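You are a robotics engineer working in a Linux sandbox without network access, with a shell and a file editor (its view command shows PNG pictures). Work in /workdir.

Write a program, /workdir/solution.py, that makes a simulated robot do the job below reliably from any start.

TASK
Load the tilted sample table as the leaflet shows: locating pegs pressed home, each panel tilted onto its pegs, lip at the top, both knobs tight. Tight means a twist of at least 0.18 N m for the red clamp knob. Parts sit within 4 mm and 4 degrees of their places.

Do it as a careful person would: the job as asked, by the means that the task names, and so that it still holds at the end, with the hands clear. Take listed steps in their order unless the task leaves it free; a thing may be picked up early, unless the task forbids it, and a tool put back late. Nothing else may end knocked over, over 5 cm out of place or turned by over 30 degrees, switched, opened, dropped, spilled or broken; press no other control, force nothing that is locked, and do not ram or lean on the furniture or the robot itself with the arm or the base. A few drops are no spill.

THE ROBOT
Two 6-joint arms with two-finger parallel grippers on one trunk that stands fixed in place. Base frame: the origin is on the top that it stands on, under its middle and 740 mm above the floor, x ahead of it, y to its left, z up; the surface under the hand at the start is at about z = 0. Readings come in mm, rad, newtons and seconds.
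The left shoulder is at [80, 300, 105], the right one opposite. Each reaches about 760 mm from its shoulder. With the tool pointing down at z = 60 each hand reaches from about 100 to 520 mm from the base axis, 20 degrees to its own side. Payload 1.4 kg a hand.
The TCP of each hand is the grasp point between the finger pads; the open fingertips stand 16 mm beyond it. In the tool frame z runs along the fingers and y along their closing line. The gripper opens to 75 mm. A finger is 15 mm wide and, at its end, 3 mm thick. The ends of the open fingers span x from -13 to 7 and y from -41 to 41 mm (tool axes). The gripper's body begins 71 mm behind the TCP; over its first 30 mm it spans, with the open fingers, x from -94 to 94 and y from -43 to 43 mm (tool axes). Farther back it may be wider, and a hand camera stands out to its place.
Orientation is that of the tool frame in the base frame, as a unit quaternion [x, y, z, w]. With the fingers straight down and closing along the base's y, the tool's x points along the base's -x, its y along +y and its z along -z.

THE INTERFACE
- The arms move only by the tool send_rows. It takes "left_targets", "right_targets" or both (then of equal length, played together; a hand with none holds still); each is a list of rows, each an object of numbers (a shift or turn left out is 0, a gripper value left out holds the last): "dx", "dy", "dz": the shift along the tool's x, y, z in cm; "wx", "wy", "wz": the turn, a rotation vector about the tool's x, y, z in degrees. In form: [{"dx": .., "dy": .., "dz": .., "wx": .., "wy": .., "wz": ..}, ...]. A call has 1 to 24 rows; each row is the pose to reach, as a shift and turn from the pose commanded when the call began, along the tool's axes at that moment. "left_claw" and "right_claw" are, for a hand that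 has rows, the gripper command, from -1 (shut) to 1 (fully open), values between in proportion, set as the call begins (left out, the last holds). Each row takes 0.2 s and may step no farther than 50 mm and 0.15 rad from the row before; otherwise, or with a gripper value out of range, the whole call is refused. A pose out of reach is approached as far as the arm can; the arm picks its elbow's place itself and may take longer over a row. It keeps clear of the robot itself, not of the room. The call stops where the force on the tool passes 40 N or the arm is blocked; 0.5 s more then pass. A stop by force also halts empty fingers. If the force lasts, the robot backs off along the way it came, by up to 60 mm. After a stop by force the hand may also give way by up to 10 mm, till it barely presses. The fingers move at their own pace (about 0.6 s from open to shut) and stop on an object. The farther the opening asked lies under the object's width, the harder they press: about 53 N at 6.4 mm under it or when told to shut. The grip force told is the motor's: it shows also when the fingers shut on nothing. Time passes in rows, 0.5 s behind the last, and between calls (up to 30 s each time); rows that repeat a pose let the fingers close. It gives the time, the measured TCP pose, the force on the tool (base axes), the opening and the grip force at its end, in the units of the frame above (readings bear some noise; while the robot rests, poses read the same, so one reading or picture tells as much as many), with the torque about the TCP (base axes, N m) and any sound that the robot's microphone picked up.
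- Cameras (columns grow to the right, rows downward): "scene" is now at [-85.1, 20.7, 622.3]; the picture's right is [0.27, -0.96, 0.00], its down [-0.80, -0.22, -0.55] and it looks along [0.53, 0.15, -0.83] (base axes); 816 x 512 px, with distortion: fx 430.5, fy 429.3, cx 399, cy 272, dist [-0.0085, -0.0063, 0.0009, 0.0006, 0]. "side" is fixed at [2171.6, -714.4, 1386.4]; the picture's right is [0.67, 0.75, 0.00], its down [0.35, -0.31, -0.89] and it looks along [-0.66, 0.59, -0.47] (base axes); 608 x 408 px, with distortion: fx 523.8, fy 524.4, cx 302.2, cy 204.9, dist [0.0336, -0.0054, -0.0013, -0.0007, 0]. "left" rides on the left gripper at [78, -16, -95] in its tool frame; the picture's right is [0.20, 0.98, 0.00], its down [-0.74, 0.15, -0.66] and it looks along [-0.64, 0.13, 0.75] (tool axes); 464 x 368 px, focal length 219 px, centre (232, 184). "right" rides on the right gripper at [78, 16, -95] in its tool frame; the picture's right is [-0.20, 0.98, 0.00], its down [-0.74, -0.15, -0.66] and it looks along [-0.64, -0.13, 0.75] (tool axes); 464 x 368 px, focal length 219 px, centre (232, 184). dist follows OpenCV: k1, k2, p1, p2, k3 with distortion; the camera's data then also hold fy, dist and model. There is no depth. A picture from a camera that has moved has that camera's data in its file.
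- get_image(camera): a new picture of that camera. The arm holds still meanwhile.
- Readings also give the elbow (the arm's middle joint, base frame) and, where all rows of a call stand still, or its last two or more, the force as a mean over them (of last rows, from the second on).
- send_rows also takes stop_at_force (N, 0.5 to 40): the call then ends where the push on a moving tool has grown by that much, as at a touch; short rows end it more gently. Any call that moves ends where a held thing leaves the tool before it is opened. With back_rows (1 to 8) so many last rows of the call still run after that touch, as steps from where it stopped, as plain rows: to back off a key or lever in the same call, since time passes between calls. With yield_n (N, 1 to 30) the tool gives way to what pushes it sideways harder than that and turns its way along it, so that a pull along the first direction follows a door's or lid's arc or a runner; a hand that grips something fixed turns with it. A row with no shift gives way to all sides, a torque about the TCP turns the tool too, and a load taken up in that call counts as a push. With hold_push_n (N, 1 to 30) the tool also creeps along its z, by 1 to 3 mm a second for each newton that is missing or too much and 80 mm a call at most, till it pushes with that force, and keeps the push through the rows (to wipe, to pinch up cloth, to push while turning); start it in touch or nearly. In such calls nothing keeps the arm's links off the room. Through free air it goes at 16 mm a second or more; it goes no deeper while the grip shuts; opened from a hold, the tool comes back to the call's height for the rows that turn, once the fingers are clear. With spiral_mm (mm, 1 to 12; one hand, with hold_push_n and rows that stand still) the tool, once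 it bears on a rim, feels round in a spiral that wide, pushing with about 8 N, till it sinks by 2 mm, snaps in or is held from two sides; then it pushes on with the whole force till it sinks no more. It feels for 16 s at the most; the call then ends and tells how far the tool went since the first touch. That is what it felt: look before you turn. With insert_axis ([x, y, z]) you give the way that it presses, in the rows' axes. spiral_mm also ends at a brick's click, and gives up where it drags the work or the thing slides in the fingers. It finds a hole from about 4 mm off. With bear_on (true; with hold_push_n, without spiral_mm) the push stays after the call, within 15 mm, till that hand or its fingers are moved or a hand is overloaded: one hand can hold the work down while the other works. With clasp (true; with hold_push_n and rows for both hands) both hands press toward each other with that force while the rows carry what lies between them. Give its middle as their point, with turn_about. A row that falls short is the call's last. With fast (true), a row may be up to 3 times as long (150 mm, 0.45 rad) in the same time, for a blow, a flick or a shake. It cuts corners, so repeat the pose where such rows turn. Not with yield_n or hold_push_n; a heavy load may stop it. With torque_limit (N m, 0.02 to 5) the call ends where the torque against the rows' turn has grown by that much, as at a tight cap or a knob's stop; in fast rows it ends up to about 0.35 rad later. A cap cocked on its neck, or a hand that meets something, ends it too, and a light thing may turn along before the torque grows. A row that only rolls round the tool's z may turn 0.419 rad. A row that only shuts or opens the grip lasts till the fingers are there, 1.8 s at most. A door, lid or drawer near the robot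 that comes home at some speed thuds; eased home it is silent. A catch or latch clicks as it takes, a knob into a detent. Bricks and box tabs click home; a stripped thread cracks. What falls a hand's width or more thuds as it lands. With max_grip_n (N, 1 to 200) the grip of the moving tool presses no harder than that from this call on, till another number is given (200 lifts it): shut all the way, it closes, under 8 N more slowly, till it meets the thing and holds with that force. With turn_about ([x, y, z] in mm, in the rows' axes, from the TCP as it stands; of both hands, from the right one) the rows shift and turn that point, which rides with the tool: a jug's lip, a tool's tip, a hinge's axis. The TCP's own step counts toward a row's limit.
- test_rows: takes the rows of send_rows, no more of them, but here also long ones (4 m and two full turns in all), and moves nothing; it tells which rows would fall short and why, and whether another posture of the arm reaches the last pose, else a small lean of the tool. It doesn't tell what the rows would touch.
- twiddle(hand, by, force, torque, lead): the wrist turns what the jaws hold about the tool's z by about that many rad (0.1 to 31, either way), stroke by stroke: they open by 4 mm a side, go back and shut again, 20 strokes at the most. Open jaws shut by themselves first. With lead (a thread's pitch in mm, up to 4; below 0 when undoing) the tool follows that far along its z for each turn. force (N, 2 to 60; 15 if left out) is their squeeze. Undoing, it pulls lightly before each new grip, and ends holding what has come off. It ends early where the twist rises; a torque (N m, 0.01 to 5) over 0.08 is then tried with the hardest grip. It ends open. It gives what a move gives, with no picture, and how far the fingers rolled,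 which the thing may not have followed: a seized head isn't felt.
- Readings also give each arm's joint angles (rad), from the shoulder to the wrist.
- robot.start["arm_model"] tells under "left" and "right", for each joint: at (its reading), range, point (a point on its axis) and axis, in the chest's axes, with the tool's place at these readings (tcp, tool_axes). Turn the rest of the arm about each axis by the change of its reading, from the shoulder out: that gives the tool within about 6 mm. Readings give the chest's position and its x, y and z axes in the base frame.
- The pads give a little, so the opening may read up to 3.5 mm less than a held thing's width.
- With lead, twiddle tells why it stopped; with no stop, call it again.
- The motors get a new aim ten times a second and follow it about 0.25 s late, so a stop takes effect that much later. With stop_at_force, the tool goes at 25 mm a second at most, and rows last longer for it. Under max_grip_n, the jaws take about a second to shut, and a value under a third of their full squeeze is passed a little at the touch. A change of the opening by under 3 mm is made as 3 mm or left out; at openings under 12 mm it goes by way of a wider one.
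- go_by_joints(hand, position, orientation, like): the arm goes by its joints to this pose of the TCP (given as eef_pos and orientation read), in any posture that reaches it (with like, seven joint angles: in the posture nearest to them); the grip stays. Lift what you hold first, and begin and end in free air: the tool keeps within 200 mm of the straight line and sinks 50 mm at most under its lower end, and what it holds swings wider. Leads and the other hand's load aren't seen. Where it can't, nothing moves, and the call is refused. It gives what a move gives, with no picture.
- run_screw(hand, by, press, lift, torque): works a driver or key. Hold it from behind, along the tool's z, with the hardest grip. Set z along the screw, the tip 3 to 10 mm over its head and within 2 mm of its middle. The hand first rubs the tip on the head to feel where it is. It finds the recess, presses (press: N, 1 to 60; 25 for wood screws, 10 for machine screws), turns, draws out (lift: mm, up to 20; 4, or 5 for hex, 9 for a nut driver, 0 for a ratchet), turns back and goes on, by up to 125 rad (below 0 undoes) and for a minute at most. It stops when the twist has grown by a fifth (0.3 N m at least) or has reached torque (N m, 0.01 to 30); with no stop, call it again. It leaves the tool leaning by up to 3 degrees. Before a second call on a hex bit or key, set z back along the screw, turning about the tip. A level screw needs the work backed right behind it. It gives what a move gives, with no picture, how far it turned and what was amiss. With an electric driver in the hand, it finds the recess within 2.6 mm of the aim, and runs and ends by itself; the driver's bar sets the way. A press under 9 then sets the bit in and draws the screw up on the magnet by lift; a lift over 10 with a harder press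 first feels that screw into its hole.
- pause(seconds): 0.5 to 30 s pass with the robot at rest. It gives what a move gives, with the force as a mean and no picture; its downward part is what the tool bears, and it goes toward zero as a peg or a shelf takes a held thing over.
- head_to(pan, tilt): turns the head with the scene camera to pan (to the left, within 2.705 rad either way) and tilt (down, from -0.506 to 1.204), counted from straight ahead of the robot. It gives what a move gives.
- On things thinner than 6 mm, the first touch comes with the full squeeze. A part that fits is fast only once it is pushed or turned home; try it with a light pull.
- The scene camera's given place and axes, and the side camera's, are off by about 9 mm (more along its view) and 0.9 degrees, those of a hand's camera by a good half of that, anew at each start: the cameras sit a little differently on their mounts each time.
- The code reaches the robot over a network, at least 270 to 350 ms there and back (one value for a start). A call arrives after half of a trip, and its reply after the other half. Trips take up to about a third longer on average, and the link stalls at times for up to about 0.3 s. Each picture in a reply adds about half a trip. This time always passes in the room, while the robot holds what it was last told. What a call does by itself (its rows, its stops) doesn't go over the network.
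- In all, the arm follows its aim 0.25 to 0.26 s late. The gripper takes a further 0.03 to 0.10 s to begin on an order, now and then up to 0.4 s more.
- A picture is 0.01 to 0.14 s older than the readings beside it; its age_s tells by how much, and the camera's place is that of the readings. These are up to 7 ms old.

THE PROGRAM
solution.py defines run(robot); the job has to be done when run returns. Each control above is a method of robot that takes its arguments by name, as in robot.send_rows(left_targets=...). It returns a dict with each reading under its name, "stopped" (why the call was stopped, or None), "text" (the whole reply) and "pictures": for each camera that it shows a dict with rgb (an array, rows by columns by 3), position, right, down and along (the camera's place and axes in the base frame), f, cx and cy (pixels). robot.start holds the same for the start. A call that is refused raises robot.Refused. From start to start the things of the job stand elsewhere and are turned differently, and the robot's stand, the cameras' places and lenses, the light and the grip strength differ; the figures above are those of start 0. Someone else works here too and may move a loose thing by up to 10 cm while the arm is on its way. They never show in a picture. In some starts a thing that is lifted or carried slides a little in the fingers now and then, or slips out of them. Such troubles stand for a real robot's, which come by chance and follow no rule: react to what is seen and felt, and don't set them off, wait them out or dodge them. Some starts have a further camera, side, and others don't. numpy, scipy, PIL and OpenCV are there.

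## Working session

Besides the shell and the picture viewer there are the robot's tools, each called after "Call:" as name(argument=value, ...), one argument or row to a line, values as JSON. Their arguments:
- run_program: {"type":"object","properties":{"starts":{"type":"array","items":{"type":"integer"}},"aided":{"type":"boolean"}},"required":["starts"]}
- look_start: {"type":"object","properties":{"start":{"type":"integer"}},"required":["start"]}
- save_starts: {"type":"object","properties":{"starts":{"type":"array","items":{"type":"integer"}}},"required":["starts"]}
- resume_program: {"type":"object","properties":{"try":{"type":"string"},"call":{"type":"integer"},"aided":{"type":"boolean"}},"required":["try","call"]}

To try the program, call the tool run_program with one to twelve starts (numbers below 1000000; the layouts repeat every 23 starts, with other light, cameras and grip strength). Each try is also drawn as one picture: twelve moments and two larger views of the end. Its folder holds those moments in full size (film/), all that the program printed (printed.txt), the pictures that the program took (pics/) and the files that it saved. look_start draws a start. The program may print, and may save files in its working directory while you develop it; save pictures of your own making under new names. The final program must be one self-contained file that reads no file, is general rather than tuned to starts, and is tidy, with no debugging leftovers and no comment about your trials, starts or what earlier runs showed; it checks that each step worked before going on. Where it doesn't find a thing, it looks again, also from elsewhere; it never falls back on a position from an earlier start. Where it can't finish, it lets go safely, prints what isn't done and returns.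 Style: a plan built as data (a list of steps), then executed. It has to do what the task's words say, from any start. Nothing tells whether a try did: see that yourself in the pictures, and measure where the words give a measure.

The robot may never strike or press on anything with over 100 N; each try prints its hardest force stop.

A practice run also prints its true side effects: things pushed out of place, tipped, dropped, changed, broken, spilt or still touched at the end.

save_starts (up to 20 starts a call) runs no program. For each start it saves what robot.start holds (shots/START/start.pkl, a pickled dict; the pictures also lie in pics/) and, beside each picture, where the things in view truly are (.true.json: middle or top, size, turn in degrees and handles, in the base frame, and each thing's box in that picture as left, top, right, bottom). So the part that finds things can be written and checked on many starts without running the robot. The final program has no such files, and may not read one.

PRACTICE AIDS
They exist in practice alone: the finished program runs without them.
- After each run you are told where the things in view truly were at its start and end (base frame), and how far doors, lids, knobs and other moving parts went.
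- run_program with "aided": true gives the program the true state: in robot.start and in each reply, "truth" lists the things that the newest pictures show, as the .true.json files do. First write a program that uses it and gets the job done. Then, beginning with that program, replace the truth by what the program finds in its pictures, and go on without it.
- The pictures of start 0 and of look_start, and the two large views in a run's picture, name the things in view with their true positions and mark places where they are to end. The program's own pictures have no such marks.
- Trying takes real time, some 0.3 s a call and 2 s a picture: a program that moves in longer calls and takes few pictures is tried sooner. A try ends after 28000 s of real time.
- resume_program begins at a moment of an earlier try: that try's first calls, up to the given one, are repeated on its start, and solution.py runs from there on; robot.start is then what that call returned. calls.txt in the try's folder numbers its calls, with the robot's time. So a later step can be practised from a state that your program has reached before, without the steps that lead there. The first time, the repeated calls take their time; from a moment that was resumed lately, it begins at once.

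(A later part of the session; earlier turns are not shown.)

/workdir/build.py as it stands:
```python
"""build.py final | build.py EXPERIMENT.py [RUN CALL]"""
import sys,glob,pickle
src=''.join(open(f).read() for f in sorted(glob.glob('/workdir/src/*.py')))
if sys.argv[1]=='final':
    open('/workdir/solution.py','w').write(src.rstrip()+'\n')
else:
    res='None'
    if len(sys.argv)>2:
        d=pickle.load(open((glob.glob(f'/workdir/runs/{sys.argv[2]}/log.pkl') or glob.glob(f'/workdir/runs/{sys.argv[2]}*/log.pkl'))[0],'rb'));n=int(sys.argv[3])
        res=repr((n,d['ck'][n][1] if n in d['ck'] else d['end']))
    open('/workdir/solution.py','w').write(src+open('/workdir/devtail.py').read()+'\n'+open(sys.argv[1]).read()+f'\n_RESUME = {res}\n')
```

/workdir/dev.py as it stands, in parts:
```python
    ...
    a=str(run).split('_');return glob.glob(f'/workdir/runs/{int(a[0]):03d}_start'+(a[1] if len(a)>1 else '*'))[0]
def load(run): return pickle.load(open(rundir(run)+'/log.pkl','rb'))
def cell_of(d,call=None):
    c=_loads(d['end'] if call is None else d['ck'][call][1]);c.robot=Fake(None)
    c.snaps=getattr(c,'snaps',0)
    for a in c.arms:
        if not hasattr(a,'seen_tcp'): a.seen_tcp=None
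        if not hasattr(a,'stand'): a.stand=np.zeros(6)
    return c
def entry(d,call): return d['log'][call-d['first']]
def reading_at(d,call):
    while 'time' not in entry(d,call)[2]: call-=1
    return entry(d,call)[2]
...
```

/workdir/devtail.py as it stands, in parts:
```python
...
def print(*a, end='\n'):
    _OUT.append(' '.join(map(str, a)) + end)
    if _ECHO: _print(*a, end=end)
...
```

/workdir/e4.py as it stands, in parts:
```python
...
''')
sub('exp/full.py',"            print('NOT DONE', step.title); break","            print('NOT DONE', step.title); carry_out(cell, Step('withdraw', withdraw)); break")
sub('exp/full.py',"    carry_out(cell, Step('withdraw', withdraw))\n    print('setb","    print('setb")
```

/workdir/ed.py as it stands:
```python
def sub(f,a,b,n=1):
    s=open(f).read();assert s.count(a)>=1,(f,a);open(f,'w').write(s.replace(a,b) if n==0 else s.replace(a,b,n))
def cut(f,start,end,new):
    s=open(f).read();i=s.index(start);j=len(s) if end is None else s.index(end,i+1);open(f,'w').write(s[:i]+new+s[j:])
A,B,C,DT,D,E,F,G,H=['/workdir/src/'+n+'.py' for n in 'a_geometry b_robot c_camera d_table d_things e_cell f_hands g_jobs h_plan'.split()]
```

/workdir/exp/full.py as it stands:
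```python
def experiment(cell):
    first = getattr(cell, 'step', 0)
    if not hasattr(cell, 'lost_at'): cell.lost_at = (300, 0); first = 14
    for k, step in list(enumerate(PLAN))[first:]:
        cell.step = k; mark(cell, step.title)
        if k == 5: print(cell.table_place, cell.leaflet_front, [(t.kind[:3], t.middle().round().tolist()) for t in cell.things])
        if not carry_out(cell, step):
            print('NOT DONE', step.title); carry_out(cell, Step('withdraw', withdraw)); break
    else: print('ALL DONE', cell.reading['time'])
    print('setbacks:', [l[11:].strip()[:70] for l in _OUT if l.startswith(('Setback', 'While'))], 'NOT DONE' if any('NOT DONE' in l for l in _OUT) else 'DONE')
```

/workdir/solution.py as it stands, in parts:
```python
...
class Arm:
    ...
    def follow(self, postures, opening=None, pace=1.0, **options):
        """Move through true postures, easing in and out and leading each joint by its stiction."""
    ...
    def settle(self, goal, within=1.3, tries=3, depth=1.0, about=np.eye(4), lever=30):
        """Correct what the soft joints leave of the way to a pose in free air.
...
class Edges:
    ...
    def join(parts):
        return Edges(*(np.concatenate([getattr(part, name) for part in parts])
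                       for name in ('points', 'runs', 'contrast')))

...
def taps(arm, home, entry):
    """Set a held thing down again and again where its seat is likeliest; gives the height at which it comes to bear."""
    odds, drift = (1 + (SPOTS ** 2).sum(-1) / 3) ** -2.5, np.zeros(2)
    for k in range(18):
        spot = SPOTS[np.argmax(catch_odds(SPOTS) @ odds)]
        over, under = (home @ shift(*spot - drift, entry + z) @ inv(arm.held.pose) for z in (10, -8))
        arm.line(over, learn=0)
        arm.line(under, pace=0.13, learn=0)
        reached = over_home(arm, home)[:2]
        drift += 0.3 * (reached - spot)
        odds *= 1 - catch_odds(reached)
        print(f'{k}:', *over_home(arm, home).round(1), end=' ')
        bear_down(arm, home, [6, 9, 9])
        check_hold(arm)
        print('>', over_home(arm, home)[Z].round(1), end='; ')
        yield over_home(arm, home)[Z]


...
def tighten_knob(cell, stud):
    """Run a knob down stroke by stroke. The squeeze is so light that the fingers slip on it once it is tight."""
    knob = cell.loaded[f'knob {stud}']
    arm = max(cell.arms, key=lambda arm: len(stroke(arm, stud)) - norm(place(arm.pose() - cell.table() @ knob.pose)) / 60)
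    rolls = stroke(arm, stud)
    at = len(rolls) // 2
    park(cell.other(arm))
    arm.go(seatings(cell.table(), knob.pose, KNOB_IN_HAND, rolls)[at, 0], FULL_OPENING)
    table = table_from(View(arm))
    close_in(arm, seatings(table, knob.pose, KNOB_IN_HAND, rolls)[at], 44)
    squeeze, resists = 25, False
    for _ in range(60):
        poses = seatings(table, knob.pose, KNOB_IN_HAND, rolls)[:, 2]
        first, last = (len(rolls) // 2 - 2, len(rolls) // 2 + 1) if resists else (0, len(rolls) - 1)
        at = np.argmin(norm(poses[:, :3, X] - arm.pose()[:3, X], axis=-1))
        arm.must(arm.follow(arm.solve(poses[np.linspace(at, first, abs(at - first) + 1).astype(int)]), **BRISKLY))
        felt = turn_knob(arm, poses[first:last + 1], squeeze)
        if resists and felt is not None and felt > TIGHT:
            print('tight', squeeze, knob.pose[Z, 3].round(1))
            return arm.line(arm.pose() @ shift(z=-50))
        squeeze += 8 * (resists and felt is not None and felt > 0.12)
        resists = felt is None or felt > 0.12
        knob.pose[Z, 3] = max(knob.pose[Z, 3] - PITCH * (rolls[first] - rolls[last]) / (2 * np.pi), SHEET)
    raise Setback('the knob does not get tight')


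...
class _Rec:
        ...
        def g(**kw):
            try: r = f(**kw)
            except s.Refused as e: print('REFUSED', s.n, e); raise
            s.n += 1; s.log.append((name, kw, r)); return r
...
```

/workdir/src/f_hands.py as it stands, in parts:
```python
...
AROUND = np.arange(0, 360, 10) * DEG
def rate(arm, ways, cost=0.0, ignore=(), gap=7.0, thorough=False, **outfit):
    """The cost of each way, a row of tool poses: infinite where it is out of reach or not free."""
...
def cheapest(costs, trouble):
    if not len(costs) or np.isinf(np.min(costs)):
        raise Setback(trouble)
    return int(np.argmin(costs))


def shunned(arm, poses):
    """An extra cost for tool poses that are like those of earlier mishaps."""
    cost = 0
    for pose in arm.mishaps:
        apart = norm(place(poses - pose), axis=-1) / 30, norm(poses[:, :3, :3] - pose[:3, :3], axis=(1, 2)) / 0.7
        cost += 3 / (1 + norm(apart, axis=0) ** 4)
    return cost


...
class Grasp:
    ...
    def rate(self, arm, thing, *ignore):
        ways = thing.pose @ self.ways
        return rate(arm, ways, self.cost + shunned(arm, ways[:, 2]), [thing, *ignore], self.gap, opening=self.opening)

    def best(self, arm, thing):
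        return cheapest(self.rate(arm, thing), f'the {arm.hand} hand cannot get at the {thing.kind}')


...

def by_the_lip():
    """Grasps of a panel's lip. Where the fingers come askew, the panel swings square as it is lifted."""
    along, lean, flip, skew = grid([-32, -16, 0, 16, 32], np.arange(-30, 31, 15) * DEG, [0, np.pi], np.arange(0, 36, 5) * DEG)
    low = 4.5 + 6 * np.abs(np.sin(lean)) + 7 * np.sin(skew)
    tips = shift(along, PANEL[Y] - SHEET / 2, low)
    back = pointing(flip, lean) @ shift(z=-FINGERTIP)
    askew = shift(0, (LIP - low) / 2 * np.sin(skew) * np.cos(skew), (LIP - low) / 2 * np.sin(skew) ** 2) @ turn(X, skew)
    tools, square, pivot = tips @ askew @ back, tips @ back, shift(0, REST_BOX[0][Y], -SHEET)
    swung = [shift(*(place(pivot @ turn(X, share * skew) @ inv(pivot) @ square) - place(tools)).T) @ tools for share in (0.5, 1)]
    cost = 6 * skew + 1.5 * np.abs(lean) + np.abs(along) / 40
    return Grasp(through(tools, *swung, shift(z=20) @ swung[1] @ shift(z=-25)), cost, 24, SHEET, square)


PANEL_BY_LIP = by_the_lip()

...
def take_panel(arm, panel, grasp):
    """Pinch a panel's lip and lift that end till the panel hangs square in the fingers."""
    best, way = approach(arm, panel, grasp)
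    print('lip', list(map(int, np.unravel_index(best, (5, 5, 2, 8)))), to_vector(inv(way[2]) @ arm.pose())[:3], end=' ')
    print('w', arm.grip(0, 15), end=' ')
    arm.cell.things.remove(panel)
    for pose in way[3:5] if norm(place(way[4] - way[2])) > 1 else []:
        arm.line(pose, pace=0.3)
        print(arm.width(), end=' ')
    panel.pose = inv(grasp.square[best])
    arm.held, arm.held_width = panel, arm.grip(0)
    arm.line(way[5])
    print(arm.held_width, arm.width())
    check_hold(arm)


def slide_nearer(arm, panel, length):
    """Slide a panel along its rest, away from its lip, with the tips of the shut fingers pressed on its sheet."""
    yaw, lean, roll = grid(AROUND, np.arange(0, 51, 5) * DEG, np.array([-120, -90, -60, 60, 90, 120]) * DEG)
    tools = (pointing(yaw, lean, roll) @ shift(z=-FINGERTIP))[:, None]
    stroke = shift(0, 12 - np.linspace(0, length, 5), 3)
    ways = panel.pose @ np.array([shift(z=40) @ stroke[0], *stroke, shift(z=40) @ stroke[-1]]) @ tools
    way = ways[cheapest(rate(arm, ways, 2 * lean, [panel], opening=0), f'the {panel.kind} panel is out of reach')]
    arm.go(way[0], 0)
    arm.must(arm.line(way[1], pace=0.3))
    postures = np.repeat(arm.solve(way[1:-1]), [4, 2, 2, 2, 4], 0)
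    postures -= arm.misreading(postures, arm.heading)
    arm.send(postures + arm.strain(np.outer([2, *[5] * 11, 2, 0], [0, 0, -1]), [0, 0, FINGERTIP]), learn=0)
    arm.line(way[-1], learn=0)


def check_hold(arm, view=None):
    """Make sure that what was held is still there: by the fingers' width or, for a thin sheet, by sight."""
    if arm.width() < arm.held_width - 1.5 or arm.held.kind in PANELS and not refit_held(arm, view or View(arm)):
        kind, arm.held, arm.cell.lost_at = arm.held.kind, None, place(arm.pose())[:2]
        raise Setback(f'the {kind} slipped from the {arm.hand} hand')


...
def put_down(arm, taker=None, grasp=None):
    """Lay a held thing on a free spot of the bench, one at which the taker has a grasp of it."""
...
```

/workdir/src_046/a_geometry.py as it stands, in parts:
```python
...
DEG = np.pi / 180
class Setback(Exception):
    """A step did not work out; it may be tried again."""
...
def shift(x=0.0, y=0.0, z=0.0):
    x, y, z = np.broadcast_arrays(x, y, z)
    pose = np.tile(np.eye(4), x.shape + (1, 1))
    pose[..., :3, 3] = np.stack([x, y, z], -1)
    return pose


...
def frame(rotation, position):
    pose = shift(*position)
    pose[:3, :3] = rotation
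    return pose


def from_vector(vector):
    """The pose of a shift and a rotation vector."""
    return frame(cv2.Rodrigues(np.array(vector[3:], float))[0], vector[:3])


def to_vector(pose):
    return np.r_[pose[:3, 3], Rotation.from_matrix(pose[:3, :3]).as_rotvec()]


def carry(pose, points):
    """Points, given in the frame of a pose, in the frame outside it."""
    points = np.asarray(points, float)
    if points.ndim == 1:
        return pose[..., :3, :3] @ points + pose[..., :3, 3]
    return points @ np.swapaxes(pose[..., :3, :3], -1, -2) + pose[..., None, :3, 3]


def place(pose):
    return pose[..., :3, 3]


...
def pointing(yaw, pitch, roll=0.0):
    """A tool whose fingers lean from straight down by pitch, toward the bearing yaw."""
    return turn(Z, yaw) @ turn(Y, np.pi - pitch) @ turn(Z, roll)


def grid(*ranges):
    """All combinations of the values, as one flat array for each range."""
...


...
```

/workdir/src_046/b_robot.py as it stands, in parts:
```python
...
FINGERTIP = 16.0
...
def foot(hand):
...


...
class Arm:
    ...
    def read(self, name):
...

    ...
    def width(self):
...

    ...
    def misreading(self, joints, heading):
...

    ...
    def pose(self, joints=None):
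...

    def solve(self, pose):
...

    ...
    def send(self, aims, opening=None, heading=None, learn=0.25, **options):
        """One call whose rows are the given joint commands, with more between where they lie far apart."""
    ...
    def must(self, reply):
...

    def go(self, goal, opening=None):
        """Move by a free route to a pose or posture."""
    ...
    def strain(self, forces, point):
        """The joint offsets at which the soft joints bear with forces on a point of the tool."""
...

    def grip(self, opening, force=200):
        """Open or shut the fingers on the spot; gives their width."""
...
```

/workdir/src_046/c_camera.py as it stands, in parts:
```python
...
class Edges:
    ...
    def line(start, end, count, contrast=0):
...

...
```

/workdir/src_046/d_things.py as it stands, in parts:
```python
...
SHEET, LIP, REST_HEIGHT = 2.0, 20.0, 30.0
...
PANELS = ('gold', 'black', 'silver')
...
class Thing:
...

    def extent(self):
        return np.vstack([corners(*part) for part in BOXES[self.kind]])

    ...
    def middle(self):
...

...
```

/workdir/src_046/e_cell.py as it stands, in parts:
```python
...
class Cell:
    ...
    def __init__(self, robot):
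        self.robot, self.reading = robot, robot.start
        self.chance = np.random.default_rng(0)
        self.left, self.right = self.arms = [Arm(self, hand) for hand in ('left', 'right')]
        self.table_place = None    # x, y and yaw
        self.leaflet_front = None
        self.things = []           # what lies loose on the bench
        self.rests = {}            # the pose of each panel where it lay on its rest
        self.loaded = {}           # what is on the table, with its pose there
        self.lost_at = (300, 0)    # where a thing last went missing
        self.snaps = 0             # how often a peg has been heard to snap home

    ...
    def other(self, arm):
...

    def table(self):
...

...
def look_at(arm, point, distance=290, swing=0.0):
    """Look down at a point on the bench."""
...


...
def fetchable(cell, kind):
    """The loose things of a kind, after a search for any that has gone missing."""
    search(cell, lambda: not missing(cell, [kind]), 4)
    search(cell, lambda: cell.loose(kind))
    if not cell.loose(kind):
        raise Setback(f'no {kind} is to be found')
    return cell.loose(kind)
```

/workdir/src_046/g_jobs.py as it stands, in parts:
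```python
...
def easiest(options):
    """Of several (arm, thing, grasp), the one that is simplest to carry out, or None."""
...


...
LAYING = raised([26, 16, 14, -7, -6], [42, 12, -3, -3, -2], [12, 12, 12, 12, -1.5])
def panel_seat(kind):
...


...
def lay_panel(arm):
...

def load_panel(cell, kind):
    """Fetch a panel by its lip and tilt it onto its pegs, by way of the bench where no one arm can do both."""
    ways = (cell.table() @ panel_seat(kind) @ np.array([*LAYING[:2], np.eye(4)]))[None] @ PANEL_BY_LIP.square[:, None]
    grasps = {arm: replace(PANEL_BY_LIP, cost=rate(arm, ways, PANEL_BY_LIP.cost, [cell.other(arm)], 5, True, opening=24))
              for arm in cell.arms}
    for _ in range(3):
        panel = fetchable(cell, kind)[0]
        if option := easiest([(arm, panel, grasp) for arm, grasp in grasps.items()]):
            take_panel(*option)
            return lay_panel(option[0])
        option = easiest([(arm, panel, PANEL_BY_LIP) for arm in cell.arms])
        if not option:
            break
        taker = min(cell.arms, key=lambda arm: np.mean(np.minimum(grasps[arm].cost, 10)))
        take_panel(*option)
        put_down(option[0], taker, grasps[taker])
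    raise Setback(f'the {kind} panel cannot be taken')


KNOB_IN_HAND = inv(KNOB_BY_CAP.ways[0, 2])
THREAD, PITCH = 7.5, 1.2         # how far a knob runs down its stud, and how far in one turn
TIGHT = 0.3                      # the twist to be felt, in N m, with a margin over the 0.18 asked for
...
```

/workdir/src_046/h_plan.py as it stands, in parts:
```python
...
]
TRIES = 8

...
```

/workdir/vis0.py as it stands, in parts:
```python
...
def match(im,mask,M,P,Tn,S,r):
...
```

```bash
cd /workdir && export OMP_NUM_THREADS=1 && python3 - <<'E'
from ed import *
sub(F,'''def by_the_lip():
    """Grasps of a panel's lip. Where the fingers come askew, the panel swings square as it is lifted."""
    along, lean, flip, skew = grid([-32, -16, 0, 16, 32], np.arange(-30, 31, 15) * DEG, [0, np.pi], np.arange(0, 36, 5) * DEG)
''','''def by_the_lip(most_skew):
    """Grasps of a panel's lip. Where the fingers come askew, the panel swings square as it is lifted."""
    along, lean, flip, skew = grid([-32, -16, 0, 16, 32], np.arange(-30, 31, 15) * DEG, [0, np.pi],
                                   np.arange(0, most_skew + 1, 5) * DEG)
''')
sub(F,"PANEL_BY_LIP = by_the_lip()","PANEL_BY_LIP, FAR_PANEL_BY_LIP = by_the_lip(30), by_the_lip(35)")
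sub(F,"(5, 5, 2, 8)","(5, 5, 2, len(grasp.cost) // 50)")
sub(F,"""    print('w', arm.grip(0, 15), end=' ')
""","""    if arm.grip(0, 15) < SHEET / 4:
        arm.mishaps.append(way[2])
        arm.line(way[0])
        raise Setback(f'the fingers missed the lip of the {panel}')
    print('w', arm.width(), end=' ')
""")
cut(F,"def slide_nearer(","def check_hold(",'''SLIDE = 52.0    # how far a panel may be drawn along its rest, which keeps it well from tipping


def slide_nearer(arm, panel):
    """Draw a panel whose lip is out of reach along its rest, with the tips of the shut fingers pressed on its sheet."""
    if panel not in look_at(arm, panel.middle(), 220):
        raise Setback(f'the {panel} does not lie as it was seen')
    length = SLIDE + carry(inv(arm.cell.slid_from.setdefault(panel.kind, panel.pose)), panel.middle())[Y]
    if length < 8:
        raise Setback(f'the {panel} stays out of reach')
    yaw, lean, roll = grid(AROUND, np.arange(0, 51, 5) * DEG, np.array([-120, -90, -60, 60, 90, 120]) * DEG)
    tools = (pointing(yaw, lean, roll) @ shift(z=-FINGERTIP))[:, None]
    tips = shift(0, 12 - length * np.array([0, 0, 0.25, 0.5, 0.75, 1, 1]), [43, 3, 3, 3, 3, 3, 43])
    ways = panel.pose @ tips @ tools
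    way = ways[cheapest(rate(arm, ways, 2 * lean, [panel], opening=0), f'the {arm.hand} hand cannot get at the {panel}')]
    arm.go(way[0], 0)
    arm.must(arm.line(way[1], pace=0.3))
    postures = np.repeat(arm.solve(way[1:-1]), [4, 2, 2, 2, 4], 0)
    pressure = arm.strain(np.outer([2, *[5] * 11, 2, 0], [0, 0, -1]), [0, 0, FINGERTIP])
    arm.send(postures - arm.misreading(postures, arm.heading) + pressure, learn=0)
    arm.line(way[-1], learn=0)
    look_at(arm, panel.middle(), 220)
    print('slid', to_vector(inv(arm.cell.slid_from[panel.kind]) @ panel.pose).round(2))


''')
sub(F,'''    """An extra cost for tool poses that are like those of earlier mishaps."""
    cost = 0
''','''    """An extra cost for tool poses that are like those of earlier mishaps; infinite after two of them."""
    cost = np.zeros(len(poses))
''')
sub(F,'''        cost += 3 / (1 + norm(apart, axis=0) ** 4)
    return cost''','''        cost += 3 / (1 + norm(apart, axis=0) ** 4)
    return np.where(cost > 5, np.inf, cost)''')
sub(E,"""        self.loaded = {} ""","""        self.slid_from = {}        # the pose of each panel before it was drawn nearer
        self.loaded = {} """)
sub(D,'''    def extent(self):''','''    def __str__(self):
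        return f'{self.kind} panel' if self.kind in PANELS else self.kind

    def extent(self):''')
for f in (F,G):
    s=open(f).read()
    s=s.replace("{panel.kind} panel","{panel}").replace("the {thing.kind}","the {thing}")
    open(f,'w').write(s)
sub(F,"""        kind, arm.held, arm.cell.lost_at = arm.held.kind, None, place(arm.pose())[:2]
        raise Setback(f'the {kind} slipped""","""        lost, arm.held, arm.cell.lost_at = arm.held, None, place(arm.pose())[:2]
        raise Setback(f'the {lost} slipped""")
sub(E,"raise Setback(f'no {kind} is to be found')","raise Setback(f'no {Thing(kind, None)} is to be found')")
cut(G,"def load_panel(","KNOB_IN_HAND",'''def load_panel(cell, kind):
    """Fetch a panel by its lip and tilt it onto its pegs, by way of the bench where no one grasp serves for both."""
    laying = cell.table() @ panel_seat(kind) @ np.array([*LAYING[:2], np.eye(4)])
    for _ in range(4):
        panel = fetchable(cell, kind)[0]
        by_lip = FAR_PANEL_BY_LIP if kind in cell.slid_from else PANEL_BY_LIP
        grasps = {arm: replace(by_lip, cost=rate(arm, laying @ by_lip.square[:, None], by_lip.cost, [cell.other(arm)], 5, True,
                                                 opening=by_lip.opening)) for arm in cell.arms}
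        if option := easiest([(arm, panel, grasp) for arm, grasp in grasps.items()]):
            take_panel(*option)
            return lay_panel(option[0])
        if option := easiest([(arm, panel, by_lip) for arm in cell.arms]):
            taker = min(cell.arms, key=lambda arm: np.mean(np.minimum(grasps[arm].cost, 10)))
            take_panel(*option)
            put_down(option[0], taker, grasps[taker])
        else:
            slide_nearer(min(cell.arms, key=lambda arm: norm(panel.middle() - foot(arm.hand))), panel)
    raise Setback(f'the {panel} cannot be taken')


''')
sub(H,"TRIES = 8","TRIES = 10")
sub('exp/full.py',"    if not hasattr(cell, 'lost_at'): cell.lost_at = (300, 0); first = 14\n","    if not hasattr(cell, 'slid_from'): cell.slid_from = {}\n")
sub('dev.py',"    c.snaps=getattr(c,'snaps',0)\n","    c.snaps=getattr(c,'snaps',0);c.slid_from=getattr(c,'slid_from',{})\n")
E
grep -n "{thing}\|{panel}\|\.kind}" src/*.py | cut -c1-150
```

```text
src/d_things.py:38:        return f'{self.kind} panel' if self.kind in PANELS else self.kind
src/f_hands.py:60:        return cheapest(self.rate(arm, thing), f'the {arm.hand} hand cannot get at the {thing}')
src/f_hands.py:128:        raise Setback(f'the fingers missed the {thing}')
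src/f_hands.py:145:                raise Setback(f'the {thing} does not lie as it was seen')
src/f_hands.py:152:        raise Setback(f'the {thing} does not keep still')
src/f_hands.py:172:        raise Setback(f'the fingers missed the lip of the {panel}')
src/f_hands.py:191:        raise Setback(f'the {panel} does not lie as it was seen')
src/f_hands.py:194:        raise Setback(f'the {panel} stays out of reach')
src/f_hands.py:199:    way = ways[cheapest(rate(arm, ways, 2 * lean, [panel], opening=0), f'the {arm.hand} hand cannot get at the {panel}')]
src/f_hands.py:256:    way = ways[cheapest(cost, f'no free spot for the {thing}')]
src/g_jobs.py:34:                    f'no way to the seat of the {thing}')
src/g_jobs.py:177:        raise Setback(f'the {panel} has shifted too far in the fingers')
src/g_jobs.py:219:    raise Setback(f'the {panel} does not go into its slot')
src/g_jobs.py:239:    raise Setback(f'the {panel} cannot be taken')
```

```bash
cd /workdir && export OMP_NUM_THREADS=1 && python3 - <<'E'
from ed import *
sub(F,"infinite after two of them","infinite after three of them")
sub(F,"np.where(cost > 5, np.inf, cost)","np.where(cost > 7.5, np.inf, cost)")
sub(H,"TRIES = 10","TRIES = 12")
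from dev import *
# were panels ever found elsewhere than in the survey?
for f in sorted(glob.glob('runs/04[1-6]*')):
    if not os.path.exists(f+'/log.pkl'): continue
    d=pickle.load(open(f+'/log.pkl','rb'))
    ks=[k for k,(t,_) in sorted(d['ck'].items()) if 'peg 6' in t]
    if not ks or not d['end']: continue
    a=cell_of(d,ks[0]);b=cell_of(d)
    o=[(k,norm(place(a.rests[k]-b.rests[k])).round()) for k in a.rests if k in b.rests and norm(place(a.rests[k]-b.rests[k]))>14]
    if o: print(f,o)
E
grep -A3 "tilt the black" runs/043_start18/out.txt | cut -c1-200
```

```text
runs/041_start6 [('silver', np.float64(591.0))]
runs/041_start8 [('silver', np.float64(55.0)), ('black', np.float64(28.0))]
runs/043_start20 [('silver', np.float64(873.0))]
runs/043_start29 [('silver', np.float64(17.0))]
runs/046_start48 [('black', np.float64(16.0))]
runs/046_start62 [('black', np.float64(14.0))]
--- tilt the black panel onto its pegs call 254 t 537.0 real 665
Setback in "tilt the black panel onto its pegs": the black is not where it was seen.
lip [2, 3, 1, 6] [-0.6  -1.08 -0.5 ] w 5.1 3.4 1.5 1.1 0.9
held 225 0.67 [-0.8  0.6 -4.2 -0.1 -0.7  0.1] SLIP? 1.0 held 210 0.62 [ 0.  -0.1  0.1  0.   0.1  0.1] table 59 0.89 [ 0.6 -1.2 -0.4] [ 3.8 20.8 39.2 11.6 -0.3  0.3] [ 0.9 16.   7.1 12.4 -0.3 -0.6] hel
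table 78 0.78 [ 1.3  0.6 -0.9] final 307 0.82 [ 0.2 -0.3 -0.7 -1.2 -0.2 -0.2]
--
setbacks: ['"press peg 1 home": the right arm was stopped: out of reach.', '"press peg 1 home": the right arm was stopped: out of reach.', '"tilt the black panel onto its pegs": the black is not where
```

```bash
cd /workdir && export OMP_NUM_THREADS=1 && python3 - <<'E'
from dev import *
d=load('46_52')
for c in range(574,590):
    n,kw,r=entry(d,c)
    if 'time' not in r: print(c,n);continue
    h='left' if 'left_targets' in kw else 'right'
    rows=kw[h+'_targets']
    print(c,r['time'],len(rows),np.round(list(rows[0].values()),1),np.round(list(rows[-1].values()),1),{k:v for k,v in kw.items() if 'targ' not in k},np.round(np.delete(r[h+'_joint angles'],2),3),r[h+'_gripper_width'],r[h+'_moment'],[l[-100:] for l in r['text'].split('\n') if 'reach' in l or 'stopped' in l or 'heard' in l])
E
tail -8 runs/046_start52/out.txt | cut -c1-300
```

```text
574 1312.2 13 [ 0.1  0.3  0.7 -1.4 -0.2  5.2] [  0.2   1.    0.2  -1.3   0.5 151.5] {'fast': True} [0.93 0.3  1.52 0.79 2.17 1.2 ] 30.5 [-0.4, 0.16, -0.19] []
575 1314.0 3 [ 0.  0.  0.  0.  0. -0.] [ 0.  0.  0.  0.  0. -0.] {'max_grip_n': 200, 'right_claw': 0.17333333333333334} [0.93 0.3  1.52 0.79 2.17 1.21] 44.3 [-0.04, 0.0, -0.02] []
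576 1317.8 13 [ 0.4  0.2  0.   0.5 -0.5 -6. ] [  -0.3    0.9   -0.2    1.3   -0.5 -151.5] {'fast': True} [ 1.1   0.46  1.46  0.81  2.25 -1.23] 44.3 [0.04, 0.05, -0.03] []
577 1320.3 3 [ 0.  0. -0.  0.  0.  0.] [ 0.  0. -0.  0.  0.  0.] {'max_grip_n': np.int64(25), 'right_claw': -1.0} [ 1.1   0.46  1.47  0.81  2.25 -1.23] 30.5 [-0.12, 0.07, -0.02] []
578 1324.1 13 [ 0.2  0.2  0.6 -1.3  0.   5.2] [  0.2   0.9   0.2  -1.3   0.5 151.5] {'fast': True} [0.94 0.32 1.53 0.79 2.13 1.18] 28.9 [-0.39, -0.01, 0.08] []
579 1326.0 3 [ 0.  0.  0. -0. -0. -0.] [ 0.  0.  0. -0. -0. -0.] {'max_grip_n': 200, 'right_claw': 0.17333333333333334} [0.94 0.32 1.53 0.79 2.13 1.18] 44.0 [0.01, -0.03, 0.06] ["rm can: row 1 (row 1: the arm can't take that pose from this posture; short by 0.0 mm and 0.087 rad)"]
580 1328.8 9 [-2.7  0.2 -0.4 -0.3 -4.2  4.1] [ -2.    0.3   0.1   3.4  -2.2 -88.2] {'fast': True} [ 1.    0.48  1.22  0.87  2.21 -0.28] 44.0 [0.04, 0.0, -0.12] []
581 1330.2 2 [ 0.6  0.5  0.2 -0.   0.9 -0.7] [ 1.1  0.9  0.5 -0.1  1.9 -1.5] {} [ 1.01  0.48  1.25  0.84  2.25 -0.29] 43.5 [0.17, 0.13, 0.0] []
582 1331.7 2 [-0.1  0.3  0.1 -0.6 -0.4  0.1] [-0.2  0.5  0.2 -1.3 -0.7  0.2] {} [ 1.01  0.47  1.26  0.83  2.24 -0.29] 43.5 [0.11, 0.11, -0.02] []
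583 1333.2 2 [ 0.6  0.3  0.1 -0.4  1.6 -0.9] [ 1.3  0.5  0.1 -0.8  3.1 -1.7] {} [ 1.01  0.47  1.26  0.83  2.25 -0.29] 43.5 [0.08, 0.17, -0.02] []
584 1336.7 3 [ 0.  0.  0.  0. -0. -0.] [ 0.  0.  0.  0. -0. -0.] {'max_grip_n': np.int64(25), 'right_claw': -1.0} [ 1.02  0.48  1.27  0.84  2.2  -0.28] 0.0 [0.12, 0.07, 0.01] []
585 1339.0 3 [ 0.  0.  0.  0. -0. -0.] [ 0.  0.  0.  0. -0. -0.] {'max_grip_n': 200, 'right_claw': 0.17333333333333334} [ 1.01  0.47  1.26  0.84  2.28 -0.3 ] 43.7 [0.2, -0.04, -0.03] []
586 1342.1 7 [-1.7 -2.7 -1.5  3.4 -4.2  3.4] [-2.4 -5.  -6.8  6.8 -8.2  7. ] {} [ 1.05  0.43  1.17  1.    2.3  -0.26] 44.3 [0.08, 0.09, 0.08] []
587 1344.5 5 [ 0.6 -0.4  0.4 -1.5  1.6  1. ] [ 1.9  3.9  0.1 -4.7  5.8 16.3] {'right_claw': 1.0} [1.05 0.43 1.17 1.11 2.24 0.12] 75.1 [-0.03, -0.08, 0.04] []
588 1346.2 3 [ 0.4  0.6  0.7  1.1  0.3 -0.3] [ 0.8  2.   1.   1.   0.4 -0.4] {} [1.08 0.45 1.22 1.09 2.25 0.15] 75.1 [-0.06, 0.07, 0.07] []
589 get_image
put knob [ 374. -385.   20.]
held 27 1.0 [-0.6  0.  -0.   0.  -0.3 -0. ] table 109 0.86 [-0.1  0.1  0.3] 0: 0.3 -0.7 3.3 > 2.4; rise 2.1; --- tighten the right knob call 513 t 1121.0 real 1502
table 66 0.73 [-0.1 -0.   0. ] . . . . . . . . . . . . . . (0.25 0.36) Setback in "tighten the right knob": the fingers missed the knob.
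table 80 0.82 [ 0.5 -0.3  0.3] (0.31 0.51) tight 25 2.0
--- look over the loaded table call 611 t 1389.9 real 2993
peg 6 0.95 [-0.1 -0.1 -0. ] peg 5 0.95 [ 0.3  0.2 -0. ] peg 4 0.91 [ 0.4  0.4 -0. ] peg 3 0.91 [ 0.3  0.5 -0.2] peg 2 0.86 [ 0.6  0.2 -0.2] peg 1 0.81 [ 0.4  0.  -0. ] gold 0.94 [-0.8 -0.2 -0.6] black 0.95 [ 0.5 -0.3 -1.7] silver 0.91 [-0.  -0.  -0.7] knob 1 1.0 [ 0.7  0.5 -0.1] knob 2 0.81 [ 0.1 -0
ALL DONE 1398.8
setbacks: ['"tighten the right knob": the fingers missed the knob.'] DONE
```

```bash
cd /workdir && export OMP_NUM_THREADS=1 && python3 - <<'E'
from dev import *
for run,a,b in (('46_52',573,585),('46_47',482,490),('45_41',564,572)):
  d=load(run);print(run)
  ref=None
  for c in range(a,b):
    n,kw,r=entry(d,c)
    if 'time' not in r: print(c,n);continue
    h='left' if 'left_targets' in kw else 'right'
    rows=kw[h+'_targets']
    P=frame(Rotation.from_quat(r[h+'_orientation']).as_matrix(),r[h+'_eef_pos'])
    if ref is None: ref=P;cmd=P
    else: cmd=cmd@from_vector(np.array(list(rows[-1].values()))*[10,10,10,DEG,DEG,DEG])
    print(c,r[h+'_eef_pos'],place(cmd).round(1),(to_vector(inv(cmd)@P)*[1,1,1,57,57,57]).round(1),np.round(r[h+'_joint angles'],2),r[h+'_gripper_width'],r[h+'_ft_force'],'OOR' if 'reach' in r['text'] else '')
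print(entry(load('46_52'),579)[2]['text'])
E
```

```text
46_52
573 [384.1, 33.3, 145.5] [384.1  33.3 145.5] [ 0. -0. -0.  0.  0. -0.] [ 1.1   0.46  0.    1.46  0.81  2.26 -1.23] 30.5 [2.1, 1.8, 0.4] 
574 [381.3, 27.0, 142.0] [381.   26.  139.3] [-1.4  1.8 -1.8 -0.3 -0.7 -0.8] [0.93 0.3  0.   1.52 0.79 2.17 1.2 ] 30.5 [4.0, 8.3, 3.3] 
575 [380.9, 27.4, 143.0] [381.   26.  139.3] [-1.6  2.3 -2.8 -0.4 -0.6 -0.3] [0.93 0.3  0.   1.52 0.79 2.17 1.21] 44.3 [2.8, 4.8, 1.6] 
576 [385.4, 33.2, 146.8] [384.6  33.  145. ] [ 0.9 -1.7 -0.7  0.3 -0.1  0.6] [ 1.1   0.46  0.    1.46  0.81  2.26 -1.23] 44.3 [2.1, 3.2, 1.4] 
577 [384.7, 32.7, 145.6] [384.6  33.  145. ] [ 0.5 -0.3 -0.3  0.  -0.1  0.2] [ 1.1   0.46  0.    1.47  0.81  2.25 -1.23] 30.5 [2.6, 2.4, -0.2] 
578 [370.4, 34.5, 130.9] [381.4  26.  138.9] [15.8  1.7 -1.9 -0.8  2.4 -3.5] [0.94 0.32 0.   1.53 0.79 2.13 1.18] 28.9 [-1.7, 2.2, 0.6] 
579 [369.1, 35.5, 130.4] [381.4  26.  138.9] [17.4  2.1 -2.4 -0.7  2.5 -3.6] [0.94 0.32 0.   1.53 0.79 2.13 1.18] 44.0 [-1.0, -1.5, -2.0] OOR
580 [402.8, 32.7, 173.0] [395.8  19.7 151.6] [-20.5 -12.3 -10.3  -1.8  -4.8   0.9] [ 1.    0.48  0.    1.22  0.87  2.21 -0.28] 44.0 [0.4, -1.9, 0.7] 
581 [403.0, 32.2, 173.0] [390.   13.8 139. ] [-30.2 -22.5 -15.9   0.3  -6.8   1.8] [ 1.01  0.48  0.    1.25  0.84  2.25 -0.29] 43.5 [4.9, 8.8, 7.8] 
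582 [402.7, 32.5, 172.6] [389.3  17.6 134.3] [-28.6 -26.6 -18.5   1.5  -6.5   1.7] [ 1.01  0.47  0.    1.26  0.83  2.24 -0.3 ] 43.5 [5.1, 9.2, 10.1] 
583 [402.0, 31.6, 172.3] [382.4   8.6 126.3] [-38.  -32.7 -22.7   2.4  -9.4   3.3] [ 1.01  0.47  0.    1.26  0.83  2.25 -0.3 ] 43.5 [5.8, 9.8, 9.5] 
584 [394.7, 36.4, 161.5] [382.4   8.6 126.3] [-37.3 -19.  -20.2  -0.4  -9.3   2.4] [ 1.02  0.48  0.    1.27  0.84  2.2  -0.28] 0.0 [0.3, 1.5, 3.9] 
46_47
482 [424.8, 218.0, 147.3] [424.8 218.  147.3] [ 0.  0. -0.  0.  0.  0.] [ 0.28 -0.16  0.    2.06  0.43  1.78  0.23] 44.0 [-0.9, -0.5, 0.2] 
483 [424.7, 214.4, 147.6] [424.8 218.  147.3] [-0.  -3.6 -0.3  1.3  0.  -0.4] [ 0.28 -0.16  0.    2.06  0.43  1.75  0.24] 30.5 [1.0, -2.3, 0.4] 
484 [425.6, 211.3, 149.2] [423.4 218.  140.1] [-10.3  -1.7  -4.8   1.1  -2.4  -4.4] [ 0.37 -0.14  0.    2.05  0.42  1.82 -0.19] 30.5 [0.5, -1.5, 4.1] 
485 [425.6, 211.1, 149.4] [423.4 218.  140.1] [-10.6  -1.8  -4.9   1.2  -2.4  -4.5] [ 0.37 -0.14  0.    2.05  0.42  1.82 -0.19] 44.3 [-1.4, 1.1, -0.6] OOR
486 [387.0, 219.1, 174.2] [387.  216.7 180.4] [ 5.1 -0.1  4.2  1.7 -1.8 -3.9] [ 0.39 -0.3   0.    2.07  0.56  1.83 -0.17] 44.3 [0.8, 0.7, -3.3] 
487 [233.0, 451.2, 271.2] [241.7 442.2 297. ] [20.4 11.2 16.6  1.9  2.  -4. ] [-0.74 -0.58  0.    1.8   1.1   1.54  0.01] 44.3 [2.2, -2.2, -2.1] 
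488 [236.6, 446.2, 275.0] [246.4 438.4 298.7] [19.7 10.8 14.7  2.4  1.9 -3.9] [-0.69 -0.55  0.    1.75  1.14  1.58  0.03] 44.3 [-2.7, 1.3, -6.2] 
489 [521.7, -282.7, 84.4] [126.  777.5 135.2] [ 953.  -548.1 -273.2   23.1    2.3   76.6] [0.04 0.76 0.   0.93 1.23 1.58 0.02] 75.1 [-9.3, -1.0, -2.8] 
45_41
564 [377.5, 36.3, 155.0] [377.5  36.3 155. ] [ 0.  0. -0. -0. -0.  0.] [ 1.07  0.49  0.    1.3   0.88  2.27 -0.36] 43.7 [0.9, 0.9, 1.9] 
565 [377.0, 36.0, 153.7] [377.5  36.3 155. ] [ 0.7  1.1  0.5  0.2  0.2 -0.2] [ 1.08  0.49  0.    1.3   0.88  2.27 -0.36] 30.5 [1.2, 1.9, 3.3] 
566 [377.5, 32.7, 152.1] [379.9  33.7 161.6] [ 7.2  4.7  4.7  1.2  1.4 -5.2] [1.03 0.47 0.   1.28 0.91 2.25 0.08] 30.7 [3.4, 10.2, 4.0] 
567 [376.6, 33.2, 151.7] [379.9  33.7 161.6] [ 7.6  5.6  4.3  0.8  1.4 -3.8] [1.03 0.47 0.   1.28 0.91 2.25 0.1 ] 43.7 [-0.5, -0.5, -0.3] OOR
568 [342.0, 35.6, 187.9] [341.4  32.8 202.9] [ 6.6  8.8 10.6  0.8  2.5 -4.4] [1.11 0.45 0.   1.16 1.11 2.28 0.19] 43.7 [0.8, -1.5, -2.8] 
569 [232.0, -445.5, 278.5] [ 220.1 -449.4  250.4] [-23.8  11.8 -15.5   1.6  -1.7  -3.5] [-0.68 -0.56  0.    1.74  1.17  1.59 -0.01] 43.7 [3.6, 1.3, 5.9] 
570 [233.0, 450.2, 285.6] [ 220.1 -449.4  250.4] [ 410.9  689.9 -407.3  -57.4   -0.4  -56.5] [-0.7  -0.56  0.    1.73  1.14  1.59 -0.02] 43.7 [1.0, -0.3, 0.8] 
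571 [231.7, -445.7, 278.0] [ 220.1 -449.4  250.4] [-23.4  11.4 -15.2   1.7  -1.6  -3.4] [-0.69 -0.56  0.    1.74  1.17  1.59 -0.01] 43.7 [0.6, 0.1, 2.0] 
time: 1326.0
left_eef_pos: [226.1, 443.3, 276.4]
left_orientation: [-0.343, 0.856, 0.135, 0.362]
left_ft_force: [0.5, 0.4, -0.4]
left_mean force: [-0.3, -0.19, -0.23]
left_moment: [0.01, -0.02, 0.01]
left_gripper_width: 44.3
left_finger_force: 0.2
left_joint angles: [-0.703, -0.576, 0.0, 1.751, 1.173, 1.593, 0.047]
left_elbow: [-33.8, 220.0, 325.9]
right_eef_pos: [369.1, 35.5, 130.4]
right_orientation: [0.176, 0.918, 0.077, 0.348]
right_ft_force: [-1.0, -1.5, -2.0]
right_mean force: [-1.47, -2.05, -1.2]
right_moment: [0.01, -0.03, 0.06]
right_gripper_width: 44.0
right_finger_force: 0.1
right_joint angles: [0.944, 0.318, 0.0, 1.532, 0.792, 2.128, 1.176]
right_elbow: [120.0, -216.8, 355.8]
right hand out of reach, approached as far as the arm can: row 1 (row 1: the arm can't take that pose from this posture; short by 0.0 mm and 0.087 rad)
right joints allow a turn about the tool's z of: [0.873, -3.316]
chest position: [0.0, -0.2, 104.9]
chest axes: [[1.0, 0.0, 0.0], [0.0, 1.0, 0.0], [0.0, 0.0, 1.0]]
```

```bash
cd /workdir && export OMP_NUM_THREADS=1 && python3 - <<'E'
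from ed import *
import re,glob
sub(G,"""        arm.must(arm.follow(arm.solve(poses[np.linspace(at""","""        arm.settle(poses[at], 6)    # a knob that gets tight may have rolled the fingers aside
        arm.must(arm.follow(arm.solve(poses[np.linspace(at""")
sub(G,"for k in range(18):","for _ in range(18):")
sub(G,"print(f'{k}:', *over","print('tap', *over")
for f in sorted(glob.glob('src/*.py')):
    if f.endswith('h_plan.py'): continue
    L=open(f).read().split('\n')
    L=[l+'  # dev' if re.match(r'\s*print\(',l) and not l.endswith('# dev') else l for l in L]
    open(f,'w').write('\n'.join(L))
sub('build.py',"    open('/workdir/solution.py','w').write(src.rstrip()+'\\n')","    src='\\n'.join(l for l in src.split('\\n') if not l.endswith('# dev'))\n    open('/workdir/solution.py','w').write(src.rstrip()+'\\n')")
E
grep -n "print(" src/*.py | cut -c1-140; python3 build.py final && python3 -m pyflakes solution.py 2>&1 | head; python3 -c "
import ast;ast.parse(open('/workdir/solution.py').read());print('ok')"; wc -l solution.py; awk 'length>130' solution.py | wc -l
```

```text
src/e_cell.py:84:    print('fingers', fit.agreeing, to_vector(inv(view.tool()) @ fit.pose)[:3].round(1))  # dev
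src/e_cell.py:116:    print('misfits', misfits.round(1), cell.table_place)  # dev
src/f_hands.py:168:    print('lip', list(map(int, np.unravel_index(best, (5, 5, 2, len(grasp.cost) // 50)))), to_vector(inv(way[2]) @ arm.po
src/f_hands.py:173:    print('w', arm.width(), end=' ')  # dev
src/f_hands.py:177:        print(arm.width(), end=' ')  # dev
src/f_hands.py:181:    print(arm.held_width, arm.width())  # dev
src/f_hands.py:207:    print('slid', to_vector(inv(arm.cell.slid_from[panel.kind]) @ panel.pose).round(2))  # dev
src/f_hands.py:268:    print('put', thing.kind, thing.middle().round())  # dev
src/f_hands.py:289:        print('SLIP?', round(merit(slid) / max(merit(fit), 0.1), 2), end=' ')  # dev
src/f_hands.py:291:    print('held', fit.agreeing, round(fit.share, 2), (to_vector(inv(tool @ thing.pose) @ fit.pose) * [1, 1, 1, 57, 57, 57
src/f_hands.py:332:        print('handover', fit.agreeing, round(fit.share, 2), to_vector(inv(peg.pose) @ fit.pose)[:3])  # dev
src/g_jobs.py:19:    print('table', fit.agreeing, round(fit.share, 2), to_vector(inv(cell.table()) @ fit.pose)[:3].round(1), end=' ')  # dev
src/g_jobs.py:74:        print('tap', *over_home(arm, home).round(1), end=' ')  # dev
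src/g_jobs.py:77:        print('>', over_home(arm, home)[Z].round(1), end='; ')  # dev
src/g_jobs.py:90:        print(forces[-1], over_home(arm, home).round(1), arm.cell.snaps, end=' ')  # dev
src/g_jobs.py:94:    print(arm.hand, over_home(arm, home).round(1))  # dev
src/g_jobs.py:182:        print(off_home(arm.cell.table() @ seat, arm.pose() @ panel.pose).round(1), end=' ')  # dev
src/g_jobs.py:188:    print('flat', off.round(1))  # dev
src/g_jobs.py:200:    print('final', fit.agreeing, round(fit.share, 2), off_home(home, fit.pose).round(1))  # dev
src/g_jobs.py:270:    print('rise', (over_home(arm, home) - low)[Z].round(1), end='; ')  # dev
src/g_jobs.py:310:    print(f'({told:.2f} {trailed:.2f})' if told + trailed > 0.15 else '.', end=' ')  # dev
src/g_jobs.py:344:            print('tight', squeeze, knob.pose[Z, 3].round(1))  # dev
src/g_jobs.py:362:            print(name, round(fit.share, 2), carry(inv(table @ thing.pose), place(fit.pose)).round(1), end=' ')  # dev
src/g_jobs.py:365:        print()  # dev
src/h_plan.py:45:                print(f'While freeing the {arm.hand} hand: {trouble}.')
src/h_plan.py:55:            print(f'Setback in "{step.title}": {trouble}.')
src/h_plan.py:72:        print('Not done: ' + '; '.join(step.title for step in undone) + '.')
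src/h_plan.py:74:        print('The table is loaded.')
python3.13: No module named pyflakes
ok
2119 solution.py
5
```

```bash
cd /workdir && export OMP_NUM_THREADS=1 && python3 build.py exp/full.py && python3 -c "
import ast;ast.parse(open('/workdir/solution.py').read());print('ok')" && cat > t56.py <<'E'
# dry check of the changed paths on logged states
from dev import *
class Halt(Exception): pass
for run,k in (('46_48',364),('46_62',257),('46_51',332)):
    d=load(run);cell=cell_of(d,k);cell.reading=reading_at(d,k)
    import dev
    def tp(arm,panel,g): print(run,'take',arm.hand,np.unravel_index(g.rate(arm,panel,cell.other(arm)).argmin(),(5,5,2,len(g.cost)//50)));raise Halt
    def sn(arm,panel): print(run,'slide',arm.hand,str(panel));cell.slid_from.setdefault(panel.kind,panel.pose);panel.pose=panel.pose@shift(y=-40)
    load_panel.__globals__.update(take_panel=tp,slide_nearer=sn)
    try: load_panel(cell,'black')
    except Halt: pass
E
python3 t56.py; rm -rf src_048; cp -r src src_048
```

```text
ok
46_48 slide right black panel
46_48 take right (np.int64(3), np.int64(4), np.int64(1), np.int64(6))
46_62 slide right black panel
46_62 take right (np.int64(2), np.int64(3), np.int64(1), np.int64(7))
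46_51 take right (np.int64(2), np.int64(4), np.int64(1), np.int64(2))
```

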